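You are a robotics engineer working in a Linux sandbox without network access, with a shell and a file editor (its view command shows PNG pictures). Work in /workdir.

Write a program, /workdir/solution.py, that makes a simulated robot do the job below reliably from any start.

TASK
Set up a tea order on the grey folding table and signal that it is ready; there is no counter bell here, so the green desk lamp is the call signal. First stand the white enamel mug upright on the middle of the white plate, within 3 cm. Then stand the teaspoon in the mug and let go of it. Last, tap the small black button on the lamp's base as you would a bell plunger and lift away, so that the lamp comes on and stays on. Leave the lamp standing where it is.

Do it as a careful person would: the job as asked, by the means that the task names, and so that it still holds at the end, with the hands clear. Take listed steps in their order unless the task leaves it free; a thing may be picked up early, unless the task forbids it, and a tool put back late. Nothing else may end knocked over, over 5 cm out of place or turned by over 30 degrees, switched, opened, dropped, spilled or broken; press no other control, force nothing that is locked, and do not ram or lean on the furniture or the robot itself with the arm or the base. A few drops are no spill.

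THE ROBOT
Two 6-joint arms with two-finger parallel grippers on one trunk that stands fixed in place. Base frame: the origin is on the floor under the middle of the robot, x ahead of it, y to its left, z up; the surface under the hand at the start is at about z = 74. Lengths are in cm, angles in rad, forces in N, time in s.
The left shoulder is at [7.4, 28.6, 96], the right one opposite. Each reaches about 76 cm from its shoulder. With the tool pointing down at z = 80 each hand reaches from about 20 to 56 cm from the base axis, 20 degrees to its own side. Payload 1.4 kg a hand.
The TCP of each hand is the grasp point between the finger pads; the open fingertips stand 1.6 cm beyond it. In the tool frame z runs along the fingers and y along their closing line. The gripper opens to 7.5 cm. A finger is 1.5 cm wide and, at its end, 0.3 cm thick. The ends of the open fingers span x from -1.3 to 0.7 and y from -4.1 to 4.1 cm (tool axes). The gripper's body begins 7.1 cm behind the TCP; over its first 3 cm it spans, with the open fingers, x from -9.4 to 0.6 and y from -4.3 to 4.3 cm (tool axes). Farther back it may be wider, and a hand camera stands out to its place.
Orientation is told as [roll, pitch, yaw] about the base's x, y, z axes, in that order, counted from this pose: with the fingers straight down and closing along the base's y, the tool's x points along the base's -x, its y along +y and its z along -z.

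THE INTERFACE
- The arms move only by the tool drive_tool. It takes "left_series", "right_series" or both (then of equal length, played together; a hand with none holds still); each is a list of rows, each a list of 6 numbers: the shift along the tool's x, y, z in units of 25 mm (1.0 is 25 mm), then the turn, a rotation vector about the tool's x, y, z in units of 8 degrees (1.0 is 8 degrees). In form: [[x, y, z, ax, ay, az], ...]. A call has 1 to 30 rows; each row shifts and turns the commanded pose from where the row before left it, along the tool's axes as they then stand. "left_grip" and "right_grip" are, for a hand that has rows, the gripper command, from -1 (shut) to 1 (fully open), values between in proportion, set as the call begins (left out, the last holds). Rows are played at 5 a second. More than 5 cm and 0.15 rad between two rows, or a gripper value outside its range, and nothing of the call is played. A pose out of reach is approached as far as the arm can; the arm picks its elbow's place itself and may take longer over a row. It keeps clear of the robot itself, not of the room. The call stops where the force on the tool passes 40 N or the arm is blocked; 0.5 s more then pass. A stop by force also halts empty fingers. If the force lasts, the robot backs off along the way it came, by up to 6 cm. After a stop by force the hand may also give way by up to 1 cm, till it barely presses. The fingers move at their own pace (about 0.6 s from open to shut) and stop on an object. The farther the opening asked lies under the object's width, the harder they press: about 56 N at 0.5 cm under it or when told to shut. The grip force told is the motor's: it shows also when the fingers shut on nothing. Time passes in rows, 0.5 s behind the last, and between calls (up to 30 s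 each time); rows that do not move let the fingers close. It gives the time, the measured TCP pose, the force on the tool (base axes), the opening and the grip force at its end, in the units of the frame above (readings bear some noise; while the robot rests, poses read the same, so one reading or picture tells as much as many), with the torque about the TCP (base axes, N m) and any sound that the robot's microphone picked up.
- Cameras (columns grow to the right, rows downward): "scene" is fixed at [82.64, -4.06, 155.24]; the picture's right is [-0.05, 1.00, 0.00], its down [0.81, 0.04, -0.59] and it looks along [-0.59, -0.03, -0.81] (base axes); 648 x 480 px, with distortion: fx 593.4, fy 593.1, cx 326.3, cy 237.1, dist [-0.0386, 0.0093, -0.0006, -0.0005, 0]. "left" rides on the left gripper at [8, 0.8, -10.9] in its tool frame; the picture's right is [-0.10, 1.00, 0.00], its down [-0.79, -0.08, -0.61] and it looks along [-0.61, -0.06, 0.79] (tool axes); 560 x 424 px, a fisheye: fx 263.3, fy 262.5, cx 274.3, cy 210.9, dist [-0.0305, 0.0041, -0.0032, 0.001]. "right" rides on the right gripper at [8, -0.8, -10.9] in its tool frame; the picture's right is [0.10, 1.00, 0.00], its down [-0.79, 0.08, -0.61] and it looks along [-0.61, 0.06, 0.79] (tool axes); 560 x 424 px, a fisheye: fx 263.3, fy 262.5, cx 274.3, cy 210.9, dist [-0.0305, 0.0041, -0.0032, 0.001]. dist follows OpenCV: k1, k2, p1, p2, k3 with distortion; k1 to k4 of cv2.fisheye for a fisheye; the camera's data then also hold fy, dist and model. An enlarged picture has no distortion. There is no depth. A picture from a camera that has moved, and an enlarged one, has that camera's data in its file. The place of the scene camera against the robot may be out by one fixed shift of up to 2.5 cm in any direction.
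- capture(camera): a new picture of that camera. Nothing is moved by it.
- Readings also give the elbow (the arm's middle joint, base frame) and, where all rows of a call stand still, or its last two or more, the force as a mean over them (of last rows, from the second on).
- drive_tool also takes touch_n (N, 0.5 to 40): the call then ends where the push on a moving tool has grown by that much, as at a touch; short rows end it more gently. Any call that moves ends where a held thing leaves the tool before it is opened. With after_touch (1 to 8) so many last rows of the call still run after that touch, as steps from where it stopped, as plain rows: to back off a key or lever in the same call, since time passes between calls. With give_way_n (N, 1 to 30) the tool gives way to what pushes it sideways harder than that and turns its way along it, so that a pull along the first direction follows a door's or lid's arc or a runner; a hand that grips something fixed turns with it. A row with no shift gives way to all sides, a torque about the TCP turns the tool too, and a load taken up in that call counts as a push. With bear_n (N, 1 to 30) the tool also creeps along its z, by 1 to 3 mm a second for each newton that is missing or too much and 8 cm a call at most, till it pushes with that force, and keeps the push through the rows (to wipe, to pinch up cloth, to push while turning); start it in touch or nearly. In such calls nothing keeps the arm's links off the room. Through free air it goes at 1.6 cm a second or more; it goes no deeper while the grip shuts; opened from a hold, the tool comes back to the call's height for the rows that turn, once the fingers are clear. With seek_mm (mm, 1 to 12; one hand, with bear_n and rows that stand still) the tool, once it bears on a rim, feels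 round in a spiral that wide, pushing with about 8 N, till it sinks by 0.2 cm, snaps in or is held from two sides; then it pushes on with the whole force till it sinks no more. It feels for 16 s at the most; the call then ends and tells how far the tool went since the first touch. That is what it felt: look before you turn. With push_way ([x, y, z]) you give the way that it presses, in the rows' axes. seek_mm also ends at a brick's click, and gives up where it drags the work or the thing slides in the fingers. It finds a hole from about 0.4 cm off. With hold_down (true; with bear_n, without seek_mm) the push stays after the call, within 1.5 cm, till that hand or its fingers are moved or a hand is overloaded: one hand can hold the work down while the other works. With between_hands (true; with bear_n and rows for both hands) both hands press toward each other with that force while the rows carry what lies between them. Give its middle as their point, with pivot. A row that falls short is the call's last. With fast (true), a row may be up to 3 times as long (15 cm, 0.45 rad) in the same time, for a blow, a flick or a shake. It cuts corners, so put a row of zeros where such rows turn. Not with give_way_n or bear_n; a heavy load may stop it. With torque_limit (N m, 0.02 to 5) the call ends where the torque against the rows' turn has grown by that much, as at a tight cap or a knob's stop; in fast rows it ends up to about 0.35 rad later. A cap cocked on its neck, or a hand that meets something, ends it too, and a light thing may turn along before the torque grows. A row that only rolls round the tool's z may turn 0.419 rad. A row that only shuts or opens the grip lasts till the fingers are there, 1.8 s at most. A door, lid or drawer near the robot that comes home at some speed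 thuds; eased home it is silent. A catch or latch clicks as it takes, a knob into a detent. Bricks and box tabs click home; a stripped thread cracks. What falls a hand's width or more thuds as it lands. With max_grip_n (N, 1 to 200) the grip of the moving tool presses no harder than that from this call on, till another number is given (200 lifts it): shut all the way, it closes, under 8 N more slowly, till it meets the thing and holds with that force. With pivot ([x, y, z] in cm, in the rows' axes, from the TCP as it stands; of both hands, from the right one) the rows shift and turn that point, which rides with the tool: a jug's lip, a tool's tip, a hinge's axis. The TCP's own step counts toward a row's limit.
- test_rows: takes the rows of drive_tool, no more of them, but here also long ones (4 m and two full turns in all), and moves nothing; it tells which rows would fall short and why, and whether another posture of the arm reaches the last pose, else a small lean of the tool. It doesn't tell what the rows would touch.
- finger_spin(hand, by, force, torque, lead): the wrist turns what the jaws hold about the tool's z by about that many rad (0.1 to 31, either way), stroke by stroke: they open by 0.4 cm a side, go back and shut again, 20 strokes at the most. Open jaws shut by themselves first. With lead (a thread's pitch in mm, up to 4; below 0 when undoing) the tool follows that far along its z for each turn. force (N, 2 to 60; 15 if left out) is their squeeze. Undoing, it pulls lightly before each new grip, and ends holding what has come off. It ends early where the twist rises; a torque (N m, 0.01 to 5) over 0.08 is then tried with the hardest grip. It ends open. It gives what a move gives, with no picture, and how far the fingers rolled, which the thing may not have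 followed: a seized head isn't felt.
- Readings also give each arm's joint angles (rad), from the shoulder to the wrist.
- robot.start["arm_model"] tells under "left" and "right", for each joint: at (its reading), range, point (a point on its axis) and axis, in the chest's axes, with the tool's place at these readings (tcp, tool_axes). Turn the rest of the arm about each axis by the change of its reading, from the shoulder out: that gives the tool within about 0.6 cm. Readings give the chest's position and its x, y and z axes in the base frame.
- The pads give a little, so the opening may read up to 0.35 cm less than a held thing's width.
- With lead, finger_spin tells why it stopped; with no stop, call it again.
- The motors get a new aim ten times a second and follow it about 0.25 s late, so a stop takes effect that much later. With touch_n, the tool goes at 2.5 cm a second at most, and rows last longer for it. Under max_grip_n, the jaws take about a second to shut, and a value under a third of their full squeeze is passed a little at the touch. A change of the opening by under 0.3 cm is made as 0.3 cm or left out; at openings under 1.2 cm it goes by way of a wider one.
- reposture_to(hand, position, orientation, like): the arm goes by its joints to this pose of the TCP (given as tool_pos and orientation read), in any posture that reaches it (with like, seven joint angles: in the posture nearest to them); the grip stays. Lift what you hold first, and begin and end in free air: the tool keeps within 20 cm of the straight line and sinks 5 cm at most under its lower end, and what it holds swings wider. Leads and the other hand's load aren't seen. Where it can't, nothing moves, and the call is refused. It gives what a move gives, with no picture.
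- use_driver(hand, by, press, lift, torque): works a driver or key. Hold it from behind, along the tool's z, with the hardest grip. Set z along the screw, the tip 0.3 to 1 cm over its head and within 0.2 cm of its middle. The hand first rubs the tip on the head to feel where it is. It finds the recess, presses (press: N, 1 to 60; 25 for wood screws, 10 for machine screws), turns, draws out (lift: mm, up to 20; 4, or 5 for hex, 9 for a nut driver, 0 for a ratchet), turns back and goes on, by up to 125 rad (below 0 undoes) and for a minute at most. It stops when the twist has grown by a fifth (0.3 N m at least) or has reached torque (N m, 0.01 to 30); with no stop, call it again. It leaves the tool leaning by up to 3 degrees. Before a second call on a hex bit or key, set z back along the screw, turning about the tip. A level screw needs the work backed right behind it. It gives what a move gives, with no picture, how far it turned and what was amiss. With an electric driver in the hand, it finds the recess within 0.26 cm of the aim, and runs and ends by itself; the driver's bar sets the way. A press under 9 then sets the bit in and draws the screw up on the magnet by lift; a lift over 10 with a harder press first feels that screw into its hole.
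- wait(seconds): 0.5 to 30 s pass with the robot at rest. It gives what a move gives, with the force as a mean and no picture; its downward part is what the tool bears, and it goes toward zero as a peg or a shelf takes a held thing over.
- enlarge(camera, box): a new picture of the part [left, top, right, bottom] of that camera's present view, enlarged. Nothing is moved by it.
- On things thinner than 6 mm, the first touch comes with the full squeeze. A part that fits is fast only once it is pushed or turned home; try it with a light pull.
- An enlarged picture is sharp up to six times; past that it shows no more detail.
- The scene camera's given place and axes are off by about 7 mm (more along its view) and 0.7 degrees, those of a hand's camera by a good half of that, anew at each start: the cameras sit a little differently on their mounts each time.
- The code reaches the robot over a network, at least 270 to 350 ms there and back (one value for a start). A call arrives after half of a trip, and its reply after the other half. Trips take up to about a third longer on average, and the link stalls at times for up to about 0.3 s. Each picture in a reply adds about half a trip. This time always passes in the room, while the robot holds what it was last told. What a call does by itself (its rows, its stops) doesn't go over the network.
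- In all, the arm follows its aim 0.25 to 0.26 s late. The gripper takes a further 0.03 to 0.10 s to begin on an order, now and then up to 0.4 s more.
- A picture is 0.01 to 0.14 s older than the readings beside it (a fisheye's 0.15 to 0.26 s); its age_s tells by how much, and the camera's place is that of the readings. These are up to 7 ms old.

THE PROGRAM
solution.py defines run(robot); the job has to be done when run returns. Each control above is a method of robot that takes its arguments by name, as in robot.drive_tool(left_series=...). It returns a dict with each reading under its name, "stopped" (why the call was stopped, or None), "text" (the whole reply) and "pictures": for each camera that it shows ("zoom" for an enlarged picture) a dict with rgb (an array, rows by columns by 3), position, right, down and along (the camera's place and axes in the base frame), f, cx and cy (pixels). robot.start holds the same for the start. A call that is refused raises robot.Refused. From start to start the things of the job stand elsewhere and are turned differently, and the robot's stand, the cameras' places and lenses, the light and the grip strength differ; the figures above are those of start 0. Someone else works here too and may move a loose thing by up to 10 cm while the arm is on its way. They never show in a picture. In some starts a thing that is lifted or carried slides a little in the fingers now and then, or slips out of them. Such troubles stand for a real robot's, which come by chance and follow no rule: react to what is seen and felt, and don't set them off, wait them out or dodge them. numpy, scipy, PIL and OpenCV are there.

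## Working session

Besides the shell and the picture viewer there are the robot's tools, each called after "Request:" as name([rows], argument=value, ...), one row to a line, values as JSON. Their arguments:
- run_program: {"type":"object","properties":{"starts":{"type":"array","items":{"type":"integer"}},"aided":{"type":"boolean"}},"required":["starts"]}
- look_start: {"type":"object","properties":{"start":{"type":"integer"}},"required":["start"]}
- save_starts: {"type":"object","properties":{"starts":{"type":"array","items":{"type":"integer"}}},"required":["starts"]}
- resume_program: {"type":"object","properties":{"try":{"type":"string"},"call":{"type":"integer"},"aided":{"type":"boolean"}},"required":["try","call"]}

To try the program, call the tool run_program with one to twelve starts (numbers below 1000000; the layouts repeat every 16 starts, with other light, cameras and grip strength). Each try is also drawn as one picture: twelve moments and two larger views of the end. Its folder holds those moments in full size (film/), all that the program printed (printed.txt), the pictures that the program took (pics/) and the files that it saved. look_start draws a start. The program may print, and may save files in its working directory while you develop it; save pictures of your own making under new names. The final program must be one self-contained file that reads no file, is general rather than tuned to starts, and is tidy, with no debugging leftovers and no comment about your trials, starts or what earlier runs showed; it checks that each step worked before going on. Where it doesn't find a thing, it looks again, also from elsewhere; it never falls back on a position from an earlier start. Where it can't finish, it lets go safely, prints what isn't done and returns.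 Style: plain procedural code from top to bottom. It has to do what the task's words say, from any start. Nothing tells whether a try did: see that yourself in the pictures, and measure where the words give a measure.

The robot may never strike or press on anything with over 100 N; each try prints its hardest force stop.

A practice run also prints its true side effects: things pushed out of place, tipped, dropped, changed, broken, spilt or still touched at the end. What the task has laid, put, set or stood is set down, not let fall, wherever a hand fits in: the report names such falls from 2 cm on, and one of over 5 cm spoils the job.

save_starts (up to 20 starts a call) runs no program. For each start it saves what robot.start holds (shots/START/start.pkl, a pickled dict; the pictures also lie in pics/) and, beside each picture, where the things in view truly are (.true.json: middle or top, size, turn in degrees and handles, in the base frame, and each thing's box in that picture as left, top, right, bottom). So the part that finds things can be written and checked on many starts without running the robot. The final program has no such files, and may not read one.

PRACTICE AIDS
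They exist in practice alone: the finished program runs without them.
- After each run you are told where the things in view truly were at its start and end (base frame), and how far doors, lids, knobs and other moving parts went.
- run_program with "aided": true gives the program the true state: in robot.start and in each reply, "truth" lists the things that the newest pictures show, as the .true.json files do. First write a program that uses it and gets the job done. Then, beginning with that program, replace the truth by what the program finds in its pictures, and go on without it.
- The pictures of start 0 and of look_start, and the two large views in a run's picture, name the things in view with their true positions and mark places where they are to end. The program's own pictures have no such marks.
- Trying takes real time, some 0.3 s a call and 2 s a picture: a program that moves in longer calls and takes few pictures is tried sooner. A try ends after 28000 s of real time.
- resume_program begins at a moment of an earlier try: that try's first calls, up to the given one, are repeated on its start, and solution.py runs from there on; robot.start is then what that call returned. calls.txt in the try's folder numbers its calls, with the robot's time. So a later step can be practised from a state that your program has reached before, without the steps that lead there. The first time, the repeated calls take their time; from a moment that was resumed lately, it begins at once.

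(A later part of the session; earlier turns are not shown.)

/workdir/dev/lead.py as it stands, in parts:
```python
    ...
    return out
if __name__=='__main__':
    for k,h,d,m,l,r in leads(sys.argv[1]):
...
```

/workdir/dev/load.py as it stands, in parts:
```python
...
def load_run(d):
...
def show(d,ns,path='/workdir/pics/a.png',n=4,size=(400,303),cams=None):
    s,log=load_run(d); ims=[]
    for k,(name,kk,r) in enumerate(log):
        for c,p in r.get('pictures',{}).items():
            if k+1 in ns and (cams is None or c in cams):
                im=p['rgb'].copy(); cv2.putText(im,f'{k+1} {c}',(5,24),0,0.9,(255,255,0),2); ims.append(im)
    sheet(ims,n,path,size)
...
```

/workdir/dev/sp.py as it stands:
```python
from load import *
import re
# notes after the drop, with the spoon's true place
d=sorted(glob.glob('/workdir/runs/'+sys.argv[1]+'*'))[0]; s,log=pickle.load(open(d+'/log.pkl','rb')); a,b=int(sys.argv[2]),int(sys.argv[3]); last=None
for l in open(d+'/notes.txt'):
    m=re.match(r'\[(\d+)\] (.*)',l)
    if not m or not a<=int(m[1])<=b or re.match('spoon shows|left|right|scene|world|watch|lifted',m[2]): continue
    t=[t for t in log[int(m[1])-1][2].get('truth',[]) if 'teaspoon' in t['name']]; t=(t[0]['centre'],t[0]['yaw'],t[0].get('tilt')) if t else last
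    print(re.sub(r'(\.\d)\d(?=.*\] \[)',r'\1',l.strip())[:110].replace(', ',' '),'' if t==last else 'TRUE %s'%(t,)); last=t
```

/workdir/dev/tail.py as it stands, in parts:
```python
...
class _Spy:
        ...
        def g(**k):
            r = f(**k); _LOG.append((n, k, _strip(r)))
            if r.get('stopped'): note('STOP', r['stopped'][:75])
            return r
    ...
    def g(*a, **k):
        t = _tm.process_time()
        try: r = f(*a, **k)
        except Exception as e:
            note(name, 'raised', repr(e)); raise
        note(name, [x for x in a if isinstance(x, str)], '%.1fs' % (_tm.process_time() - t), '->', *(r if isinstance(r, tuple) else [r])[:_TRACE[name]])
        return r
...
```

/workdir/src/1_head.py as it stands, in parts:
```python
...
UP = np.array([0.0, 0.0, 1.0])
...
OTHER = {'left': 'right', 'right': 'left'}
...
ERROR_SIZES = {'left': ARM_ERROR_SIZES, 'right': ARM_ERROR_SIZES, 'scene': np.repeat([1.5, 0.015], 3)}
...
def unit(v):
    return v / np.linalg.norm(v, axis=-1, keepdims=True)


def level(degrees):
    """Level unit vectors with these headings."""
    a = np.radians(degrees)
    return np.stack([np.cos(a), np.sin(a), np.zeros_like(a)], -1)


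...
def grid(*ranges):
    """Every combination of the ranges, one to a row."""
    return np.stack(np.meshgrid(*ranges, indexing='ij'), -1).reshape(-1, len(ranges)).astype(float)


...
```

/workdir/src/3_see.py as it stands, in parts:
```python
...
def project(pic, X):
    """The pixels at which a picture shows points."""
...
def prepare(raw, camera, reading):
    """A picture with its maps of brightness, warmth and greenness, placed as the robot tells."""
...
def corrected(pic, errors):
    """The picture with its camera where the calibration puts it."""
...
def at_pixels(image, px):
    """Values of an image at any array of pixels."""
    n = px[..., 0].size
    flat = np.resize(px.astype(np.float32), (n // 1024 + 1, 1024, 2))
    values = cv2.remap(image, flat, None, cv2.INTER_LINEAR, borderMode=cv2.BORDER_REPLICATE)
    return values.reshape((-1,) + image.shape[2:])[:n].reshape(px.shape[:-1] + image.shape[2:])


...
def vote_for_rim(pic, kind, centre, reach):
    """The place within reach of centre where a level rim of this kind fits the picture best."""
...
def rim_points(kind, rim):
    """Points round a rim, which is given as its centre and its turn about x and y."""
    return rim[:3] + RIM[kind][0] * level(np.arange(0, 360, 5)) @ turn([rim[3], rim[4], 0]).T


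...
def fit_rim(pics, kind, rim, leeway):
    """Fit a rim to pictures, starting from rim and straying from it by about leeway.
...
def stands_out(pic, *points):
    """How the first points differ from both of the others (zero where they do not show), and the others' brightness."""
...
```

```bash
cd /workdir && cat src/3_see.py
```

```text
# ---------------------------------------------------------------- pictures

def project(pic, X):
    """The pixels at which a picture shows points."""
    x, y, z = np.moveaxis((X - pic['position']) @ pic['axes'].T, -1, 0)
    k = pic['dist']
    if pic['model'] == 'fisheye':
        r = np.hypot(x, y) + 1e-9
        angle = np.arctan2(r, z)
        a2 = np.minimum(angle * angle, 2.0)
        scale = angle * (1 + a2 * (k[0] + a2 * (k[1] + a2 * (k[2] + a2 * k[3])))) / r
        u, v = x * scale, y * scale
    else:
        u, v = x / np.maximum(z, 1.0), y / np.maximum(z, 1.0)
        r2 = np.minimum(u * u + v * v, 2.0)
        scale = 1 + r2 * (k[0] + r2 * (k[1] + r2 * k[4]))
        u, v = (u * scale + 2 * k[2] * u * v + k[3] * (r2 + 2 * u * u),
                v * scale + 2 * k[3] * u * v + k[2] * (r2 + 2 * v * v))
    return np.stack([pic['f'] * u + pic['cx'], pic['fy'] * v + pic['cy']], -1)


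def prepare(raw, camera, reading):
    """A picture with its maps of brightness, warmth and greenness, placed as the robot tells."""
    log = np.log(cv2.GaussianBlur(raw['rgb'].astype(np.float32), (0, 0), 0.7) + 8)
    red, green, blue = log[..., 0], log[..., 1], log[..., 2]
    pic = {'camera': camera, 'f': raw['f'], 'fy': raw.get('fy', raw['f']), 'cx': raw['cx'], 'cy': raw['cy'],
           'model': raw.get('model'), 'dist': raw.get('dist', np.zeros(5)),
           'position': np.array(raw['position'], float), 'axes': np.array([raw['right'], raw['down'], raw['along']]),
           'maps': np.dstack([log.mean(2), red - blue, green - (red + blue) / 2])}
    pic['told'], pic['light'] = (pic['position'], pic['axes']), np.percentile(pic['maps'][..., 0], 85)
    if camera != 'scene':
        pose = read_pose(reading, camera)
        pic['tool'], pic['opening'] = (pose[:3], axes_of(pose)), reading[camera + '_opening']
        pic['levers'] = joint_levers(camera, pose[None, :3], axes_of(pose[None]))[0]
    return pic


def corrected(pic, errors):
    """The picture with its camera where the calibration puts it."""
    position, axes = pic['told']
    error = errors[pic['camera']]
    if pic['camera'] == 'scene':
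        return dict(pic, position=position + error[:3], axes=axes @ turn(error[3:]).T)
    P, R = pic['tool']
    off = error[:9] @ pic['levers']
    spin = turn(off[3:])
    return dict(pic, position=P + off[:3] + spin @ (position + R @ error[9:12] - P),
                axes=axes @ (spin @ turn(R @ error[12:])).T, hand=(P + off[:3], spin @ R))


def at_pixels(image, px):
    """Values of an image at any array of pixels."""
    n = px[..., 0].size
    flat = np.resize(px.astype(np.float32), (n // 1024 + 1, 1024, 2))
    values = cv2.remap(image, flat, None, cv2.INTER_LINEAR, borderMode=cv2.BORDER_REPLICATE)
    return values.reshape((-1,) + image.shape[2:])[:n].reshape(px.shape[:-1] + image.shape[2:])


def in_view(pic, px):
    return ((px > 3) & (px < np.array(pic['maps'].shape[1::-1]) - 4)).all(-1)


def top_view(pic, centre, half, cell):
    """The maps resampled on a level square, with x along the rows and y along the columns."""
    steps = np.arange(-half, half + 1) * cell
    X = (grid(steps, steps, [0]) + centre).reshape(len(steps), len(steps), 3)
    return at_pixels(pic['maps'], project(pic, X)), X


def pixels_per_cm(pic, X):
    return pic['f'] / np.linalg.norm(X - pic['position'], axis=-1)


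# ---------------------------------------------------------------- the rims of plate and mug

def vote_for_rim(pic, kind, centre, reach):
    """The place within reach of centre where a level rim of this kind fits the picture best."""
    radius, cell = RIM[kind][0], 0.35
    slack = 0.12 * radius
    half, pad = int(reach / cell), int((radius + slack) / cell) + 4
    view, X = top_view(pic, centre, half + pad, cell)
    votes = np.zeros((2 * half + 1, 2 * half + 1))
    for u in level(np.arange(0, 360, 11.25)):
        gap = max(0.45, 2.2 / np.linalg.norm(project(pic, centre + u) - project(pic, centre))) / cell
        inner, outer = (cv2.warpAffine(view, np.array([[1, 0, s * gap * u[1]], [0, 1, s * gap * u[0]]]),
                                       view.shape[:2], borderMode=cv2.BORDER_REPLICATE) for s in (1, -1))
        if kind == 'mug':
            edge = (np.minimum(inner[..., 0], outer[..., 0]) - view[..., 0]) / 0.3
            edge = np.minimum(edge, 1) * np.clip((inner[..., 1] - view[..., 1]) / 0.05, 0, 1)
        else:
            step = inner - outer
            edge = np.minimum(step[..., 1] / 0.1, step[..., 0] / 0.1 + 1) * (step[..., 1] < 0.3)
        edge = np.clip(edge, 0, 1) * (np.abs(inner[..., 2]) < 0.15)
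        best = 0
        for off in np.arange(-slack, slack + 0.01, 0.3):
            i, j = np.round(pad + u[:2] * (radius + off) / cell).astype(int)
            best = np.maximum(best, edge[i:i + len(votes), j:j + len(votes)] * (1 - 0.25 * abs(off) / slack))
        votes += best
    i, j = np.unravel_index(votes.argmax(), votes.shape)
    return X[pad + i, pad + j]


def rim_points(kind, rim):
    """Points round a rim, which is given as its centre and its turn about x and y."""
    return rim[:3] + RIM[kind][0] * level(np.arange(0, 360, 5)) @ turn([rim[3], rim[4], 0]).T


def rim_edges(pic, kind, rim, span):
    """Search across an expected rim: which of its points show an edge, at which pixel, and the way across."""
    X = rim_points(kind, rim)
    px = project(pic, X)
    across = unit((np.roll(px, -1, 0) - np.roll(px, 1, 0))[:, ::-1] * [1, -1] + 1e-9)
    across *= np.sign(((px - px.mean(0)) * across).sum())
    scale = pixels_per_cm(pic, X)[:, None]
    width = np.maximum(0.4 * scale, 2.2)
    steps = np.linspace(-1, 1, 61) * np.maximum(span * scale, 2.5)

    def beside(off):
        return at_pixels(pic['maps'], px[:, None] + (steps + off)[..., None] * across[:, None])

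    inner, middle, outer = beside(-width), beside(0), beside(width)
    if kind == 'mug':
        edge = (np.minimum(inner, outer) - middle)[..., 0] / 0.4
        edge *= np.maximum(inner, outer)[..., 1] > middle[..., 1] + 0.02
    else:
        step = beside(-1.3) - beside(1.3)
        edge = np.minimum(step[..., 0], 1.0) / 0.4 + step[..., 1] / 0.15
        edge *= (np.abs(inner[..., 2]) < 0.15) & ((inner - outer)[..., 0] > -0.15)
    top = edge.max(1)
    near = np.abs(steps - np.take_along_axis(steps, edge.argmax(1)[:, None], 1)) < width
    weight = np.clip(edge - 0.6 * top[:, None], 0, None) * near
    px = px + across * ((weight * steps).sum(1) / (weight.sum(1) + 1e-9))[:, None]
    which = np.flatnonzero((top > 0.3) & in_view(pic, px))
    return which, px[which], across[which]


def fit_rim(pics, kind, rim, leeway):
    """Fit a rim to pictures, starting from rim and straying from it by about leeway.

    Gives the rim, the share of it that each picture shows, and the edges found in each.
    """
    expected, radius = np.array(rim, float), RIM[kind][0]
    for span in (0.5 + 0.1 * radius, 0.3 + 0.06 * radius, 0.5, 0.35):
        edges = [rim_edges(pic, kind, rim, span) for pic in pics]

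        def misfits(rim):
            X = rim_points(kind, rim)
            return [((project(pic, X[which]) - px) * across).sum(1) for pic, (which, px, across) in zip(pics, edges)]

        rim = least_squares(lambda r: np.concatenate(misfits(r) + [(r - expected) / leeway]), rim,
                            loss='cauchy', f_scale=2 * span, max_nfev=20).x
    near = [np.abs(m) < max(0.8, 0.1 * pixels_per_cm(pic, rim[:3])) for pic, m in zip(pics, misfits(rim))]
    edges = [tuple(part[good] for part in edge) for edge, good in zip(edges, near)]
    return rim, np.array([good.sum() / 72 for good in near]), edges


def standing_rim(kind, place):
    return np.array([place[0], place[1], TABLE + RIM[kind][1], 0.0, 0.0])


# ---------------------------------------------------------------- the lamp and its button

def lamp_surface():
    """Points just inside the green surfaces of the lamp, in its own frame."""
    ring = level(np.arange(0, 360, 30))
    points = [8.3 * ring + 0.9 * UP, 8.3 * level(np.arange(15, 360, 30)) + 0.9 * UP, 4.0 * ring[::2] + 2 * UP]
    for a, b, _, radius in LAMP_SHADE:
        axis = unit(np.subtract(b, a))
        u = unit(np.cross(axis, UP))
        points.append(b - 0.4 * axis + (radius - 0.4) * ring[:, :2] @ [u, np.cross(axis, u)])
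    return np.vstack(points + [LAMP_SHADE[0][0]])


def find_lamp(pics):
    """The lamp's [x, y, heading] that puts most of its surface on green, or None."""
    surface = lamp_surface()
    greens = [((pic['maps'][..., 2] > 0.2) & (pic['maps'][..., 1] > 0.25)).astype(np.float32) for pic in pics]
    tries = grid(np.arange(25, 85, 3.0), np.arange(-45, 45, 3.0), np.arange(-180, 180, 30))
    for step in (3.0, 1.2, 0.5, 0.2):
        c, s = level(tries[:, 2, None])[..., 0], level(tries[:, 2, None])[..., 1]
        X = np.stack([tries[:, :1] + c * surface[:, 0] - s * surface[:, 1],
                      tries[:, 1:2] + s * surface[:, 0] + c * surface[:, 1], TABLE + surface[:, 2] + 0 * c], -1)
        shares = []
        for pic, green in zip(pics, greens):
            px = project(pic, X)
            soft = cv2.GaussianBlur(green, (0, 0), 0.5 * step * pixels_per_cm(pic, X.mean((0, 1))))
            shares.append((at_pixels(soft, px) * in_view(pic, px)).mean(1))
        best = np.sum(shares, 0).argmax()
        lamp = tries[best]
        around = np.linspace(-1.2, 1.2, 7) * step
        tries = lamp + grid(around, around, 7 * around)
    return lamp if np.max(shares, 0)[best] > 0.3 else None


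def find_button(pic, near, reach):
    """Where the picture shows a dark spot of the button's size ringed by green, or None."""
    cell = 0.08
    view, X = top_view(pic, near, int(reach / cell), cell)
    green = view[..., 2] > 0.25
    if green.mean() < 0.1:
        return None
    dull = (view[..., 2] < 0.5 * np.median(view[..., 2][green])).astype(np.uint8)
    count, labels, stats, _ = cv2.connectedComponentsWithStats(dull)
    for k in range(1, count):
        left, top, width, height, area = stats[k]
        inside = min(left, top) > 0 and max(left + width, top + height) < len(view)
        if inside and 1.5 < area * cell ** 2 < 6.5 and max(width, height) * cell < 4.0:
            if np.median(view[..., 0][labels == k]) < np.median(view[..., 0][green]):
                return X[labels == k].mean(0)
    return None


# ---------------------------------------------------------------- the mug's handle and the teaspoon

def stands_out(pic, *points):
    """How the first points differ from both of the others (zero where they do not show), and the others' brightness."""
    px = [project(pic, X) for X in points]
    on, a, b = (at_pixels(pic['maps'], p) for p in px)
    apart = on - np.clip(on, np.minimum(a, b), np.maximum(a, b))
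    shows = in_view(pic, px[1]) & in_view(pic, px[2]) & (on[..., 2] < 0.3)
    return apart * shows[..., None], np.concatenate([a[..., 0], b[..., 0]], -1)


def find_handle(pics, mug):
    """The heading of the mug's handle, and how clearly it shows."""
    headings = np.arange(-180, 180, 3.0)
    X = mug + HANDLE[:, :1] * level(headings)[:, None] - HANDLE[:, 1:] * UP
    across = 1.2 * level(headings + 90)[:, None]
    score = 0
    for pic in pics:
        apart, _ = stands_out(pic, X, X + across, X - across)
        score += np.clip(apart[..., 0] / 0.25 + apart[..., 1] / 0.1, 0, 1).mean(1)
    score = sum(np.roll(score, k) for k in range(-2, 3)) / 5
    return headings[score.argmax()], score.max()


def spoon_scores(pics, centres, along, face):
    """How well spoons with these middles, directions and upper sides show, and how like the table it is beside them."""
    place, height, half_width = np.vstack([SPOON, BEYOND_SPOON]).T
    spine = centres[:, None] + place[:, None] * along[:, None] + (height[:, None] - SPOON_MIDDLE) * face[:, None]
    beyond = np.abs(place) > SPOON_HALF
    bowl, handle = (place > 2) & ~beyond, (place < 2) & ~beyond
    scores, plain = [], []
    for pic in pics:
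        across = unit(np.cross(spine - pic['position'], along[:, None]))
        facing = np.abs((across * np.cross(face, along)[:, None]).sum(-1))
        width = (half_width * np.maximum(facing, 0.3))[..., None]
        side = (width + np.maximum(0.3, 2.5 / pixels_per_cm(pic, spine))[..., None]) * across
        on = spine + np.array([-0.6, 0, 0.6])[:, None, None, None] * width * across
        apart, beside = stands_out(pic, on, spine + side, spine - side)
        clear = np.clip(np.abs(apart[..., 0]) / 0.5 + np.maximum(apart[..., 1], 0) / 0.15, 0, 1)
        ends = 1 - 0.7 * clear[..., beyond].max(0).mean(1)
        uneven = np.abs(beside - np.median(beside, 1, keepdims=True)).mean(1)
        plain.append(np.clip((beside.mean(1) - pic['light'] + 1.2) / 0.5, 0, 1) / (1 + (uneven / 0.3) ** 2))
        scores.append(np.sqrt(clear[..., bowl].mean((0, 2)) * clear[..., handle].mean((0, 2))) * ends)
    return np.array(scores), np.array(plain)


def bowl_places(pics, centre, reach, count):
    """The places on the table where the pictures show small spots unlike their surroundings."""
    cell, spots = 0.4, 0
    for pic in pics:
        view, X = top_view(pic, centre, int(reach / cell) + 12, cell)
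        grey = np.clip(view[..., 0] * 40, 0, 255).astype(np.uint8)
        odd = np.minimum(cv2.absdiff(grey, cv2.medianBlur(grey, 19)) / 20.0, 1)
        spot = cv2.GaussianBlur(odd, (0, 0), 2.0) - 1.5 * cv2.GaussianBlur(odd, (0, 0), 7.0)
        light = np.clip((cv2.blur(view[..., 0], (17, 17)) - pic['light'] + 1.2) / 0.6, 0, 1)
        spots += np.maximum(spot, 0) * light * in_view(pic, project(pic, X)) * (cv2.blur(view[..., 2], (9, 9)) < 0.2)
    spots, X = spots[12:-12, 12:-12], X[12:-12, 12:-12]
    peaks = (spots == cv2.dilate(spots, np.ones((9, 9)))) & (X[..., 0] < FARTHEST)
    return X[peaks][np.argsort(-spots[peaks])[:count]]


def lying_spoon_scores(pics, spoons):
    """Scores for lying spoons, each given as [x, y, z, heading toward the bowl]."""
    return np.multiply(*spoon_scores(pics, spoons[:, :3], level(spoons[:, 3]), UP + 0 * spoons[:, :3]))


def refine_spoon(pics, spoon):
    for step in (0.5, 0.25, 0.12):
        around = np.arange(-2, 3) * step
        tries = grid(1.5 * around, around, 7 * around)
        spoons = spoon + np.c_[tries[:, :1] * level(spoon[3]) + tries[:, 1:2] * level(spoon[3] + 90), tries[:, 2]]
        scores = lying_spoon_scores(pics, spoons)
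        best = (scores ** 2).sum(0).argmax()
        spoon = spoons[best]
    return spoon, scores[:, best]


def find_spoon(pics, centre, reach):
    """The lying spoon within reach of centre that fits best, and how well each picture shows it."""
    found = []
    for bowl in bowl_places(pics, centre, reach, 10):
        tries = grid([-0.6, 0, 0.6], [-0.6, 0, 0.6], [0], np.arange(-180, 180, 4))
        spoons = np.c_[bowl + tries[:, :3] - SPOON_BOWL * level(tries[:, 3]), tries[:, 3]]
        spoon = spoons[(lying_spoon_scores(pics, spoons) ** 2).sum(0).argmax()]
        found += [refine_spoon(pics, spoon), refine_spoon(pics, spoon + [0, 0, 0, 180])]
    return max(found, key=lambda f: f[1].sum())


def standing_spoon_shows(pics, mug):
    """How clearly all pictures show the blue of the mug's rim broken at one place, and a handle leaning across there."""
    heading, skew, lean = grid(np.arange(0, 360, 2.5), np.arange(-45, 46, 9), np.arange(16, 49, 8)).T
    along = unit(np.tan(np.radians(lean))[:, None] * level(heading + skew) + UP)[:, None]
    handle = 3.8 * level(heading)[:, None] + np.array([-3.0, -2.2, -1.4, 1.2, 2.0, 2.8, 3.6])[:, None] * along
    breaks, streaks = [], []
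    for pic in pics:
        rim = fit_rim([pic], 'mug', np.r_[mug, 0, 0], np.array([0.5, 0.5, 0.5, 0.05, 0.05]))[0]
        X = rim[:3] + (rim_points('mug', rim) - rim[:3]) * np.linspace(0.92, 1.08, 9)[:, None, None]
        warmth = at_pixels(pic['maps'], project(pic, X))[..., 1]
        blue = np.median(warmth.max(0)) - warmth.min(0)
        beside = np.minimum(np.roll(blue, 4), np.roll(blue, -4))
        breaks.append(maximum_filter1d((beside - blue) / np.median(blue), 3, mode='wrap'))
        spine = rim[:3] + handle
        across = 0.75 * unit(np.cross(spine - pic['position'], along))
        apart, _ = stands_out(pic, spine, spine + across, spine - across)
        streaks.append(np.minimum(np.abs(apart[..., 0]) / 0.15, 1).mean(1))
    return (np.minimum(np.min(breaks, 0), 0.7) * np.min(streaks, 0).reshape(72, -1).max(1)).max()


def glow(pics, lamp):
    """For each picture, how bright and warm it shows points of the table that the lamp shines on."""
    around = np.linspace(-9, 9, 9)
    X = lamp_point(lamp, LIT_SPOT + grid(around, around, [0]))
    return np.array([at_pixels(pic['maps'], project(pic, X)) @ [1, 1, 0] * in_view(pic, project(pic, X)) for pic in pics])
```

```bash
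cd /workdir && cat > dev/t40.py <<'E'
from load import *
show('023_start66',[297,299,301,303,439,441],n=3,size=(560,424))
E
python3 dev/t40.py
```

```text
(no output)
```

View /workdir/pics/a.png

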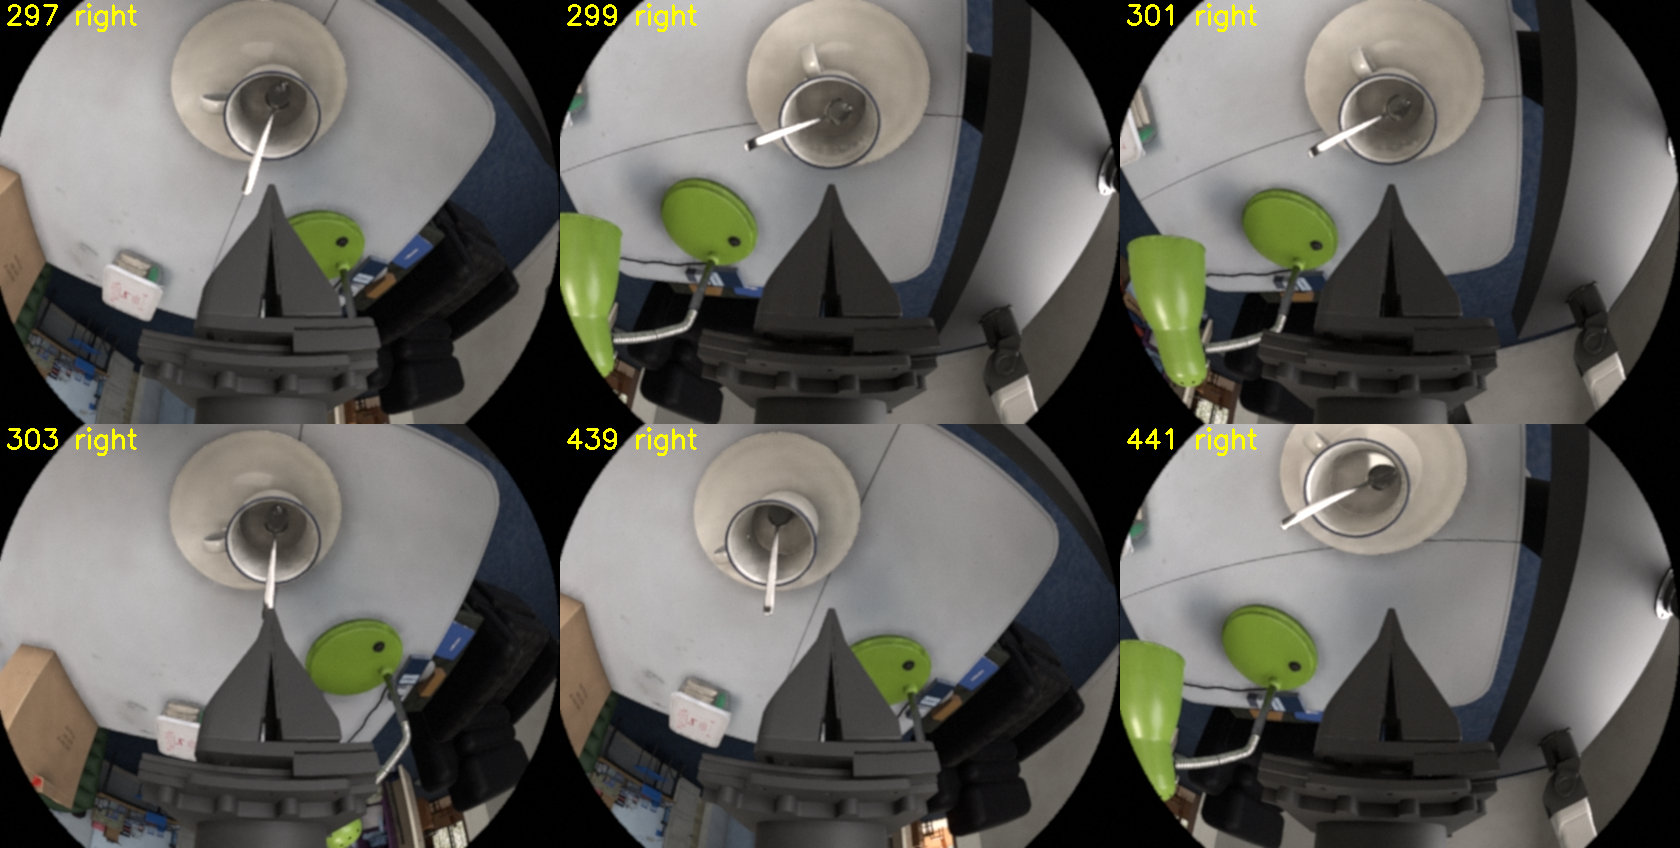

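```bash
cd /workdir && cat dev/t39.py; ls dev; cat dev/t38.py 2>/dev/null | head -50; nproc; ls runs | wc -l
```

```text
from load import *
import re,ast
from multiprocessing import Pool
def one(d):
    s,log=load_run(d); N=open(d+'/notes.txt').read().split('\n')
    err={m[1]:np.array(ast.literal_eval(m[2]))*ERROR_SIZES[m[1]] for l in N for m in [re.match(r'\[\d+\] (left|right|scene) (\[.*\])',l)] if m}
    pics=[corrected(prepare(p,c,s),err) for c,p in s['pictures'].items()]; last=s; n=0
    for name,k,r in log:
        if name=='drive_tool': last=r
        if name=='capture':
            n+=1
            if k['camera']=='scene' and len(pics)>9 and n>8: break
            pics.append(corrected(prepare(r['pictures'][k['camera']],k['camera'],last),err))
    t=[t for t in s['truth'] if 'teaspoon' in t['name']]
    sp,sc=find_spoon(pics,WORK_AREA+SPOON_MIDDLE*UP,36)
    return d[5:],len(pics),round(float(np.linalg.norm(sp[:2]-t[0]['centre'][:2])),1) if t else -1,round(float(wrap(sp[3]-t[0]['yaw']))) if t else 0,round(float(sc.sum()),1)
with Pool(4) as p: R=p.map(one,sorted(glob.glob('runs/01[7-9]*')+glob.glob('runs/02*')))
print(len(R),[r for r in R if r[2]>2.5 or abs(r[3])>10], min(r[4] for r in R))
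a_calib.py
a_calib2.py
a_calib3.py
arm.py
base.py
build.py
c1.py
c2.py
c3.py
e30.py
e31.py
e32.py
e33.py
ed.py
kin.py
lead.py
load.py
mk.sh
motion.py
p_calib.py
p_close.py
p_drop.py
p_tap.py
p_touch.py
rep.py
rings.py
scene_fix.pkl
sights.pkl
sp.py
sum.py
t0.py
t1.py
t10.py
t11.py
t12.py
t2.py
t20.py
t21.py
t22.py
t23.py
t24.py
t25.py
t3.py
t30.py
t31.py
t32.py
t33.py
t34.py
t35.py
t36.py
t37.py
t38.py
t39.py
t4.py
t40.py
t5.py
t6.py
t7.py
t8.py
t9.py
tail.py
tr.py
util.py
from load import *
show('022_start66',[106,107,112,115,126,128],size=(480,364),n=3)
2
72
```

```bash
cd /workdir && cat > dev/t41.py <<'E'
# collects views into the mug with true labels
from load import *
import re,ast
from multiprocessing import Pool
def one(d):
  try:
    s,log=load_run(d); N=open(d+'/notes.txt').read().split('\n')
    err={m[1]:np.array(ast.literal_eval(m[2]))*ERROR_SIZES[m[1]] for l in N for m in [re.match(r'\[\d+\] (left|right|scene) (\[.*\])',l)] if m}
  except Exception as e: return []
  if len(err)<3: return []
  last=s; T={}; out=[]; prev=None
  for k,(name,kk,r) in enumerate(log):
    for t in r.get('truth',[]): T[t['name']]=t
    if name=='drive_tool': last=r
    if name=='capture' and kk['camera']!='scene' and k>22 and log[k-1][0]=='drive_tool':
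        c=kk['camera']; mug=[t for n,t in T.items() if 'mug' in n]; sp=[t for n,t in T.items() if 'teaspoon' in n]
        if not mug or not sp or last[c+'_opening']>0.2 or 0.3<last[OTHER[c]+'_opening']<1.0: continue
        m=np.array(mug[0]['centre'])+[0,0,3.9]; pic=corrected(prepare(r['pictures'][c],c,last),err)
        v=pic['position']-m; dist=np.linalg.norm(v)
        if not(19<dist<36) or v[2]/dist<0.75 or np.abs(project(pic,m)-[274,110]).max()>70: continue
        st=vote_for_rim(pic,'mug',m,5); rim,sh,_=fit_rim([pic],'mug',np.r_[st,0,0],np.array([2,2,0.7,0.08,0.08]))
        if sh[0]<0.35: continue
        lab=int(sp[0]['centre'][2]>79 and np.linalg.norm(np.array(sp[0]['centre'][:2])-m[:2])<5)
        p=dict(pic); p['rgb']=r['pictures'][c]['rgb']; del p['maps']
        out.append(dict(run=d[5:],k=k+1,lab=lab,pic=p,rim=rim,share=sh[0],yaw=sp[0]['yaw']))
  return out
with Pool(2) as p: R=sum(p.map(one,sorted(glob.glob('runs/0*'))),[])
pickle.dump(R,open('dev/mugviews.pkl','wb'))
print(len(R),sum(r['lab'] for r in R),len({r['run'] for r in R if r['lab']}))
E
time python3 dev/t41.py
```

```text
474 101 42
real	0m37.965s
user	1m1.194s
sys	0m3.931s
```

```bash
cd /workdir && cat > dev/t42.py <<'E'
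from load import *
R=pickle.load(open('dev/mugviews.pkl','rb'))
def maps(p):
    log = np.log(cv2.GaussianBlur(p['rgb'].astype(np.float32), (0, 0), 0.7) + 8)
    red, green, blue = log[..., 0], log[..., 1], log[..., 2]
    return dict(p,maps=np.dstack([log.mean(2), red - blue, green - (red + blue) / 2]))
if __name__=='__main__':
    ims=[]; seen=set()
    for r in R:
        if r['lab'] and r['run'] not in seen:
            seen.add(r['run']); u,v=project(r['pic'],r['rim'][:3]).astype(int)
            im=cv2.copyMakeBorder(r['pic']['rgb'],100,100,100,100,cv2.BORDER_CONSTANT)[v+10:v+190,u+10:u+190].copy(); cv2.putText(im,r['run'].replace('start',''),(2,12),0,0.45,(255,255,0),1); ims.append(im)
    sheet(ims,9,'pics/a.png',(180,180))
E
python3 dev/t42.py
```

```text
(no output)
```

View /workdir/pics/a.png

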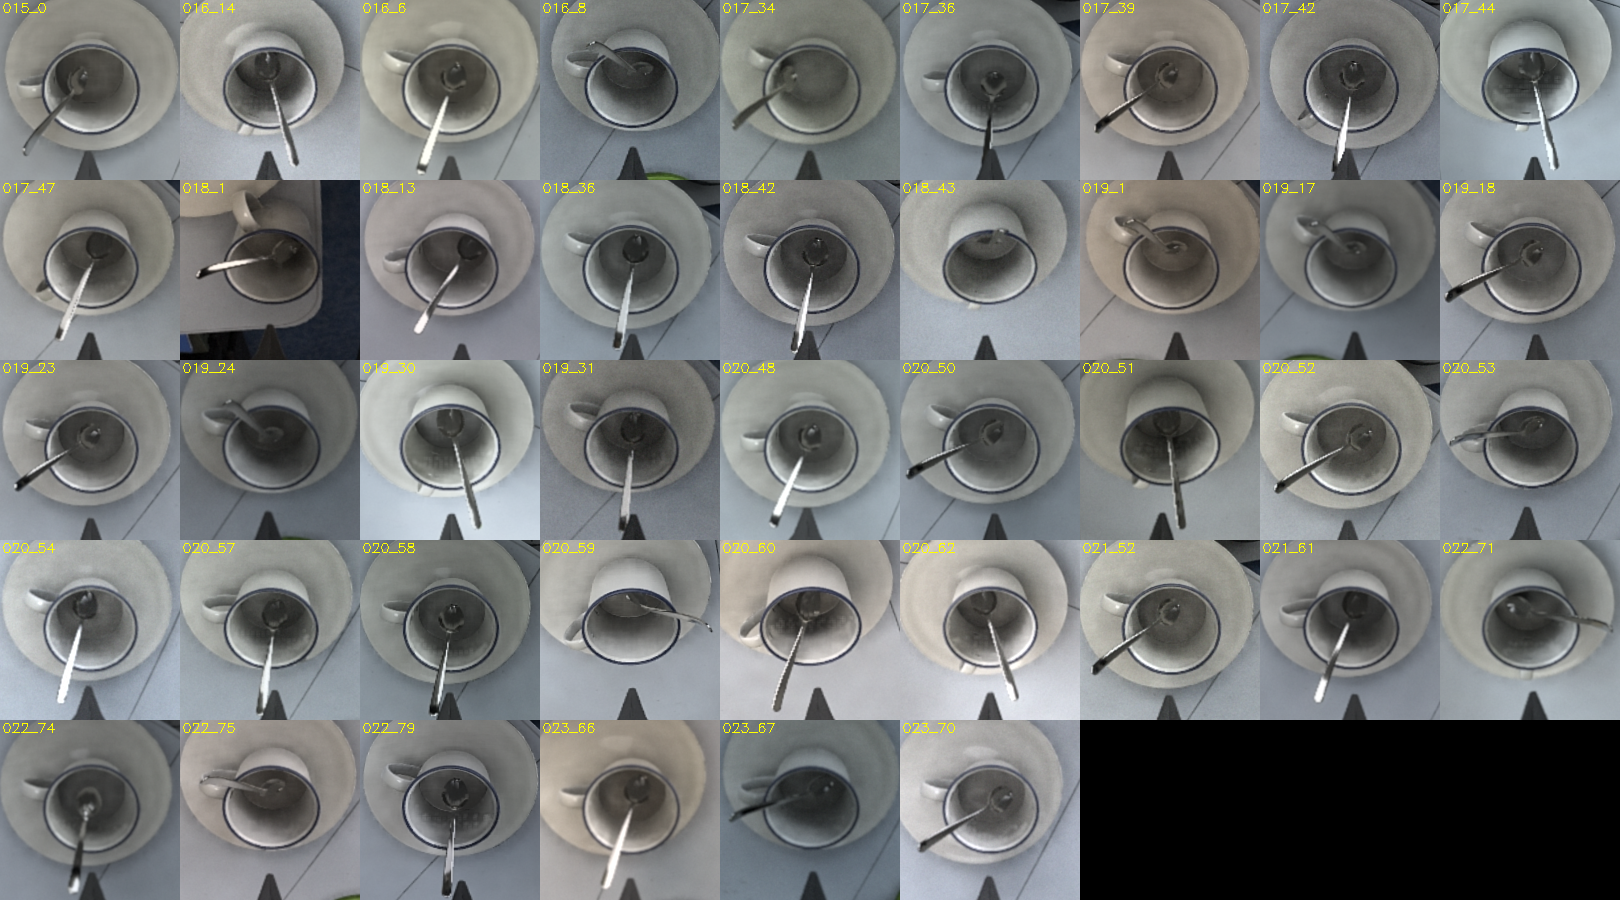

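```bash
cd /workdir && cat > dev/t43.py <<'E'
from t42 import *
heading, skew, lean = grid(np.arange(0, 360, 2.5), np.arange(-45, 46, 9), np.arange(16, 49, 8)).T
along = unit(np.tan(np.radians(lean))[:, None] * level(heading + skew) + UP)[:, None]
handle = 3.8 * level(heading)[:, None] + np.array([-3.0, -2.2, -1.4, 1.2, 2.0, 2.8, 3.6])[:, None] * along
def feats(r):
    pic=maps(r['pic']); rim=r['rim']
    X = rim[:3] + (rim_points('mug', rim) - rim[:3]) * np.linspace(0.92, 1.08, 9)[:, None, None]
    m = at_pixels(pic['maps'], project(pic, X)); warmth=m[...,1]
    blue = np.median(warmth.max(0)) - warmth.min(0)
    X = rim[:3] + (rim_points('mug', rim) - rim[:3]) * np.linspace(0.88, 1.12, 13)[:, None, None]
    b=at_pixels(pic['maps'], project(pic, X))[...,0]
    dark=np.minimum(b[:4].max(0),b[-4:].max(0))-b[4:-4].min(0)
    low=-b[4:-4].min(0)
    def brk(v,s):
        beside = np.minimum(np.roll(v, 4), np.roll(v, -4)); return maximum_filter1d((beside - v) / s, 3, mode='wrap')
    spine = rim[:3] + handle
    across = 0.75 * unit(np.cross(spine - pic['position'], along))
    apart, _ = stands_out(pic, spine, spine + across, spine - across)
    return dict(blue=brk(blue,np.median(blue)),dark=brk(dark,np.median(dark)),low=brk(low,np.median(dark)),streak=np.minimum(np.abs(apart[..., 0]) / 0.15, 1).mean(1))
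F=[feats(r) for r in R]
pairs=[(i,i+1) for i in range(len(R)-1) if R[i]['run']==R[i+1]['run'] and R[i+1]['k']-R[i]['k']<=3 and R[i]['lab']==R[i+1]['lab']]
pickle.dump((F,pairs),open('dev/mugf.pkl','wb'))
def ev(name,f):
    S=np.array([f(F[i],F[j]) for i,j in pairs]); L=np.array([R[i]['lab'] for i,j in pairs])
    o=np.argsort(S)
    print(name,'true low',[(R[pairs[i][0]]['run'][1:].replace('start',''),R[pairs[i][0]]['k'],round(float(S[i]),2)) for i in o if L[i]][:6],'\n     false high',[(R[pairs[i][0]]['run'][1:].replace('start',''),R[pairs[i][0]]['k'],round(float(S[i]),2)) for i in o[::-1] if not L[i]][:6])
def sc(g):
    return lambda a,b:(np.minimum(np.minimum(g(a),g(b)),0.7)*np.minimum(a['streak'],b['streak']).reshape(72,-1).max(1)).max()
print(len(pairs),sum(R[i]['lab'] for i,j in pairs))
ev('blue',sc(lambda a:a['blue'])); ev('dark',sc(lambda a:a['dark'])); ev('max',sc(lambda a:np.maximum(a['dark'],a['blue']))); ev('maxlow',sc(lambda a:np.maximum(a['low'],a['blue']))); ev('streak',sc(lambda a:0*a['low']+1))
ev('mean',sc(lambda a:(a['dark']+a['blue'])/2))
E
python3 dev/t43.py
```

```text
272 49
blue true low [('23_66', 299, 0.07), ('23_66', 297, 0.07), ('23_66', 301, 0.09), ('18_1', 159, 0.44), ('19_1', 112, 0.46), ('17_36', 180, 0.46)] 
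     false high [('19_21', 26, 0.23), ('19_21', 41, 0.19), ('19_31', 26, 0.17), ('23_66', 142, 0.16), ('22_66', 209, 0.16), ('20_58', 26, 0.15)]
dark true low [('19_24', 125, 0.11), ('19_17', 136, 0.15), ('16_8', 125, 0.15), ('18_43', 106, 0.17), ('19_1', 112, 0.29), ('22_75', 152, 0.33)] 
     false high [('22_66', 381, 0.38), ('22_66', 379, 0.38), ('22_71', 109, 0.32), ('20_52', 151, 0.31), ('23_66', 159, 0.3), ('22_71', 139, 0.29)]
max true low [('19_1', 112, 0.46), ('18_43', 106, 0.51), ('16_8', 125, 0.52), ('19_17', 136, 0.52), ('19_24', 125, 0.54), ('23_66', 301, 0.56)] 
     false high [('22_66', 381, 0.38), ('22_66', 379, 0.38), ('22_71', 109, 0.32), ('20_52', 151, 0.31), ('23_66', 159, 0.3), ('22_71', 139, 0.29)]
maxlow true low [('19_1', 112, 0.46), ('17_36', 180, 0.46), ('18_43', 106, 0.51), ('16_8', 125, 0.52), ('19_17', 136, 0.52), ('23_67', 349, 0.56)] 
     false high [('19_21', 26, 0.23), ('19_21', 41, 0.19), ('22_67', 133, 0.17), ('19_31', 26, 0.17), ('23_66', 142, 0.16), ('22_66', 209, 0.16)]
streak true low [('19_1', 112, 0.51), ('16_8', 125, 0.52), ('23_67', 349, 0.56), ('18_43', 106, 0.57), ('19_24', 125, 0.57), ('19_17', 136, 0.58)] 
     false high [('23_64', 125, 0.53), ('23_67', 125, 0.52), ('23_66', 207, 0.52), ('20_52', 147, 0.52), ('23_70', 203, 0.52), ('22_66', 99, 0.51)]
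mean true low [('19_24', 125, 0.32), ('19_17', 136, 0.36), ('16_8', 125, 0.38), ('19_1', 112, 0.4), ('23_66', 301, 0.48), ('23_67', 349, 0.5)] 
     false high [('22_66', 379, 0.27), ('22_66', 381, 0.24), ('22_66', 325, 0.19), ('20_52', 151, 0.18), ('22_66', 211, 0.18), ('23_66', 144, 0.16)]
```

```bash
cd /workdir && python3 - <<'E'
import sys; sys.path.insert(0,'dev')
from ed import *
print(open('dev/ed.py').read())
E
python3 dev/sp.py 023_start67 100 1000 | cut -c1-150 | head -70
cat > dev/t40.py <<'E'
from load import *
show('023_start66',[109,111,113,115,137,139],n=3,size=(560,424))
E
python3 dev/t40.py
```

```text
def sub(f,a,b):
    f='/workdir/src/'+f; s=open(f).read(); assert a in s,(f,a); open(f,'w').write(s.replace(a,b))
def redef(f,name,new):
    """replace a whole top-level function"""
    f='/workdir/src/'+f; s=open(f).read(); i=s.index('def '+name+'('); j=s.find('\n\n\ndef ',i); k=s.find('\n\n\n# ---',i)
    j=min([x for x in (j,k) if x>0],default=len(s.rstrip('\n')))
    open(f,'w').write(s[:i]+new.strip('\n')+s[j:] if new.strip() else s[:i]+s[j:].lstrip('\n'))

[103] spoon [35.8 5.2 74.7 45.8] [0.54 0.56] TRUE ([36.1, 5.5, 74.7], 46.0, 0)
[103] spoon on plate [34.5 -10.2 75.9 70.1] [0.29 0.21] 
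[103] spoon grip 0.23 [33.07 2.41 75.36 -134.18 -25.0 0.0] 3.0 
[106] near spoon [36.0 5.2 74.7 45.8] [0.2 0.0 0.0 0.0] [0.51] 
[114] gripped 1.2 [33.2 2.4 75.3 -134.1 -25.0 0.0] [33.55 2.5 75.76 -133.99 -25.89 0.38] 0.69 TRUE ([36.3, 5.7, 74.7], 48.0, 10)
[115] DROP at r 7.0 TRUE ([36.4, 6.1, 77.7], 48.0, 11)
[134] spoon [37.9 -7.3 74.7 53.0] [0.33 0.25] TRUE ([42.0, -7.9, 76.0], 11.0, 14)
[134] spoon on plate [37.2 -7.1 75.9 53.3] [0.27 0.25] 
[138] spoon [42.2 -7.8 74.7 8.9] [0.37 0.21] 
[138] spoon on plate [41.1 -7.5 75.9 7.6] [0.36 0.24] 
[142] spoon [37.5 -7.7 74.7 56.4] [0.31 0.28] 
[142] spoon on plate [41.9 -8.0 75.9 12.8] [0.31 0.26] 
[146] spoon [37.3 -7.6 74.7 55.9] [0.27 0.3] 
[146] spoon on plate [36.1 -7.8 75.9 55.0] [0.25 0.3] 
[150] spoon [42.9 -8.8 74.7 362.1] [0.3 0.2] 
[150] spoon on plate [42.1 -8.3 75.9 12.7] [0.23 0.36] 
[154] spoon [42.1 -7.9 74.7 8.0] [0.32 0.24] 
[154] spoon on plate [41.5 -7.5 75.9 7.5] [0.32 0.23] 
[158] spoon [42.4 -8.0 74.7 14.0] [0.27 0.27] 
[158] spoon on plate [41.6 -7.4 75.9 11.0] [0.31 0.21] 
[172] spoon [37.3 -8.1 74.7 56.8] [0.3 0.27] 
[172] spoon on plate [36.9 -7.4 75.9 55.0] [0.31 0.25] 
[176] spoon [42.9 -9.0 74.7 -179.5] [0.16 0.33] 
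[176] spoon on plate [42.1 -8.3 75.9 11.9] [0.28 0.34] 
[180] spoon [42.2 -7.8 74.7 8.0] [0.37 0.21] 
[180] spoon on plate [41.4 -7.4 75.9 5.7] [0.35 0.26] 
[184] spoon [42.6 -8.0 74.7 14.0] [0.25 0.28] 
[184] spoon on plate [41.6 -7.2 75.9 13.6] [0.26 0.26] 
[188] spoon [37.4 -7.5 74.7 55.0] [0.25 0.29] 
[188] spoon on plate [37.2 -6.7 75.9 54.3] [0.2 0.29] 
[192] spoon [42.7 -8.4 74.7 7.0] [0.25 0.28] 
[192] spoon on plate [41.2 -7.7 75.9 7.6] [0.32 0.24] 
[196] spoon [42.3 -7.8 74.7 7.1] [0.35 0.22] 
[196] spoon on plate [41.1 -7.7 75.9 13.7] [0.22 0.28] 
[200] spoon [37.5 -7.8 74.7 56.9] [0.24 0.32] 
[200] spoon on plate [41.0 -7.5 75.9 7.9] [0.32 0.2] 
[214] spoon [37.4 -7.8 74.7 55.1] [0.31 0.28] 
[214] spoon on plate [37.0 -7.4 75.9 54.6] [0.3 0.23] 
[218] spoon [42.9 -8.3 74.7 9.2] [0.32 0.19] 
[218] spoon on plate [42.1 -8.3 75.9 11.9] [0.29 0.32] 
[222] spoon [42.4 -7.7 74.7 8.8] [0.39 0.2] 
[222] spoon on plate [41.3 -7.6 75.9 7.6] [0.36 0.24] 
[226] spoon [42.7 -7.9 74.7 14.0] [0.28 0.25] 
[226] spoon on plate [41.6 -7.8 75.9 12.0] [0.26 0.24] 
[230] spoon [36.9 -8.0 74.7 58.5] [0.27 0.29] 
[230] spoon on plate [36.6 -7.2 75.9 56.8] [0.26 0.25] 
[234] spoon [42.9 -9.1 74.7 180.5] [0.17 0.36] 
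[234] spoon on plate [41.4 -8.4 75.9 13.4] [0.28 0.31] 
[238] spoon [42.1 -7.9 74.7 8.8] [0.37 0.24] 
[238] spoon on plate [41.5 -7.5 75.9 7.5] [0.34 0.18] 
[242] spoon [37.6 -7.6 74.7 56.0] [0.25 0.28] 
[242] spoon on plate [36.9 -7.8 75.9 55.5] [0.2 0.29] 
[256] spoon [37.2 -8.1 74.7 56.8] [0.32 0.28] 
[256] spoon on plate [36.9 -8.1 75.9 53.9] [0.28 0.24] 
[260] spoon [42.9 -8.2 74.7 9.2] [0.31 0.26] 
[260] spoon on plate [42.1 -7.7 75.9 7.5] [0.35 0.31] 
[260] spoon grip 0.68 [38.19 -8.31 76.56 -172.43 -25.0 0.0] 3.0 
[263] near spoon [41.5 -8.2 75.9 9.3] [-0.5 -0.4 0.0 1.8] [0.56] 
[275] gripped 1.1 [37.6 -8.8 76.5 -170.6 -25.0 0.0] [37.58 -8.95 77.2 -170.57 -24.57 0.52] 0.75 
[276] DROP at r 10.3 TRUE ([40.4, -6.2, 76.9], 12.0, 21)
[295] spoon [41.1 -3.7 74.7 40.9] [0.35 0.31] TRUE ([40.9, -3.4, 75.9], 38.0, 13)
[295] spoon on plate [40.2 -4.1 75.9 41.6] [0.38 0.39] 
[295] spoon grip 28.7 [38.06 -6.43 75.29 -139.09 -30.0 0.0] 3.0 
[295] slide [44.7 -0.6 75.8 75.0 0.0 0.0] [-4.6 3.86 0.0] 
[310] spoon [36.0 -0.0 74.7 38.7] [0.61 0.69] TRUE ([36.2, 0.0, 74.7], 37.0, 13)
[310] spoon on plate [36.0 0.1 75.9 37.9] [0.55 0.68] 
[314] spoon [36.3 -0.1 74.7 39.9] [0.59 0.59] 
[314] spoon on plate [34.8 -10.2 75.9 74.7] [0.27 0.18] 
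[314] spoon grip 0.25 [33.3 -2.63 75.36 -140.07 -25.0 0.0] 3.0 
[317] near spoon [35.8 -0.4 74.7 37.3] [-0.4 -0.3 0.0 -2.5] [0.51] 
```

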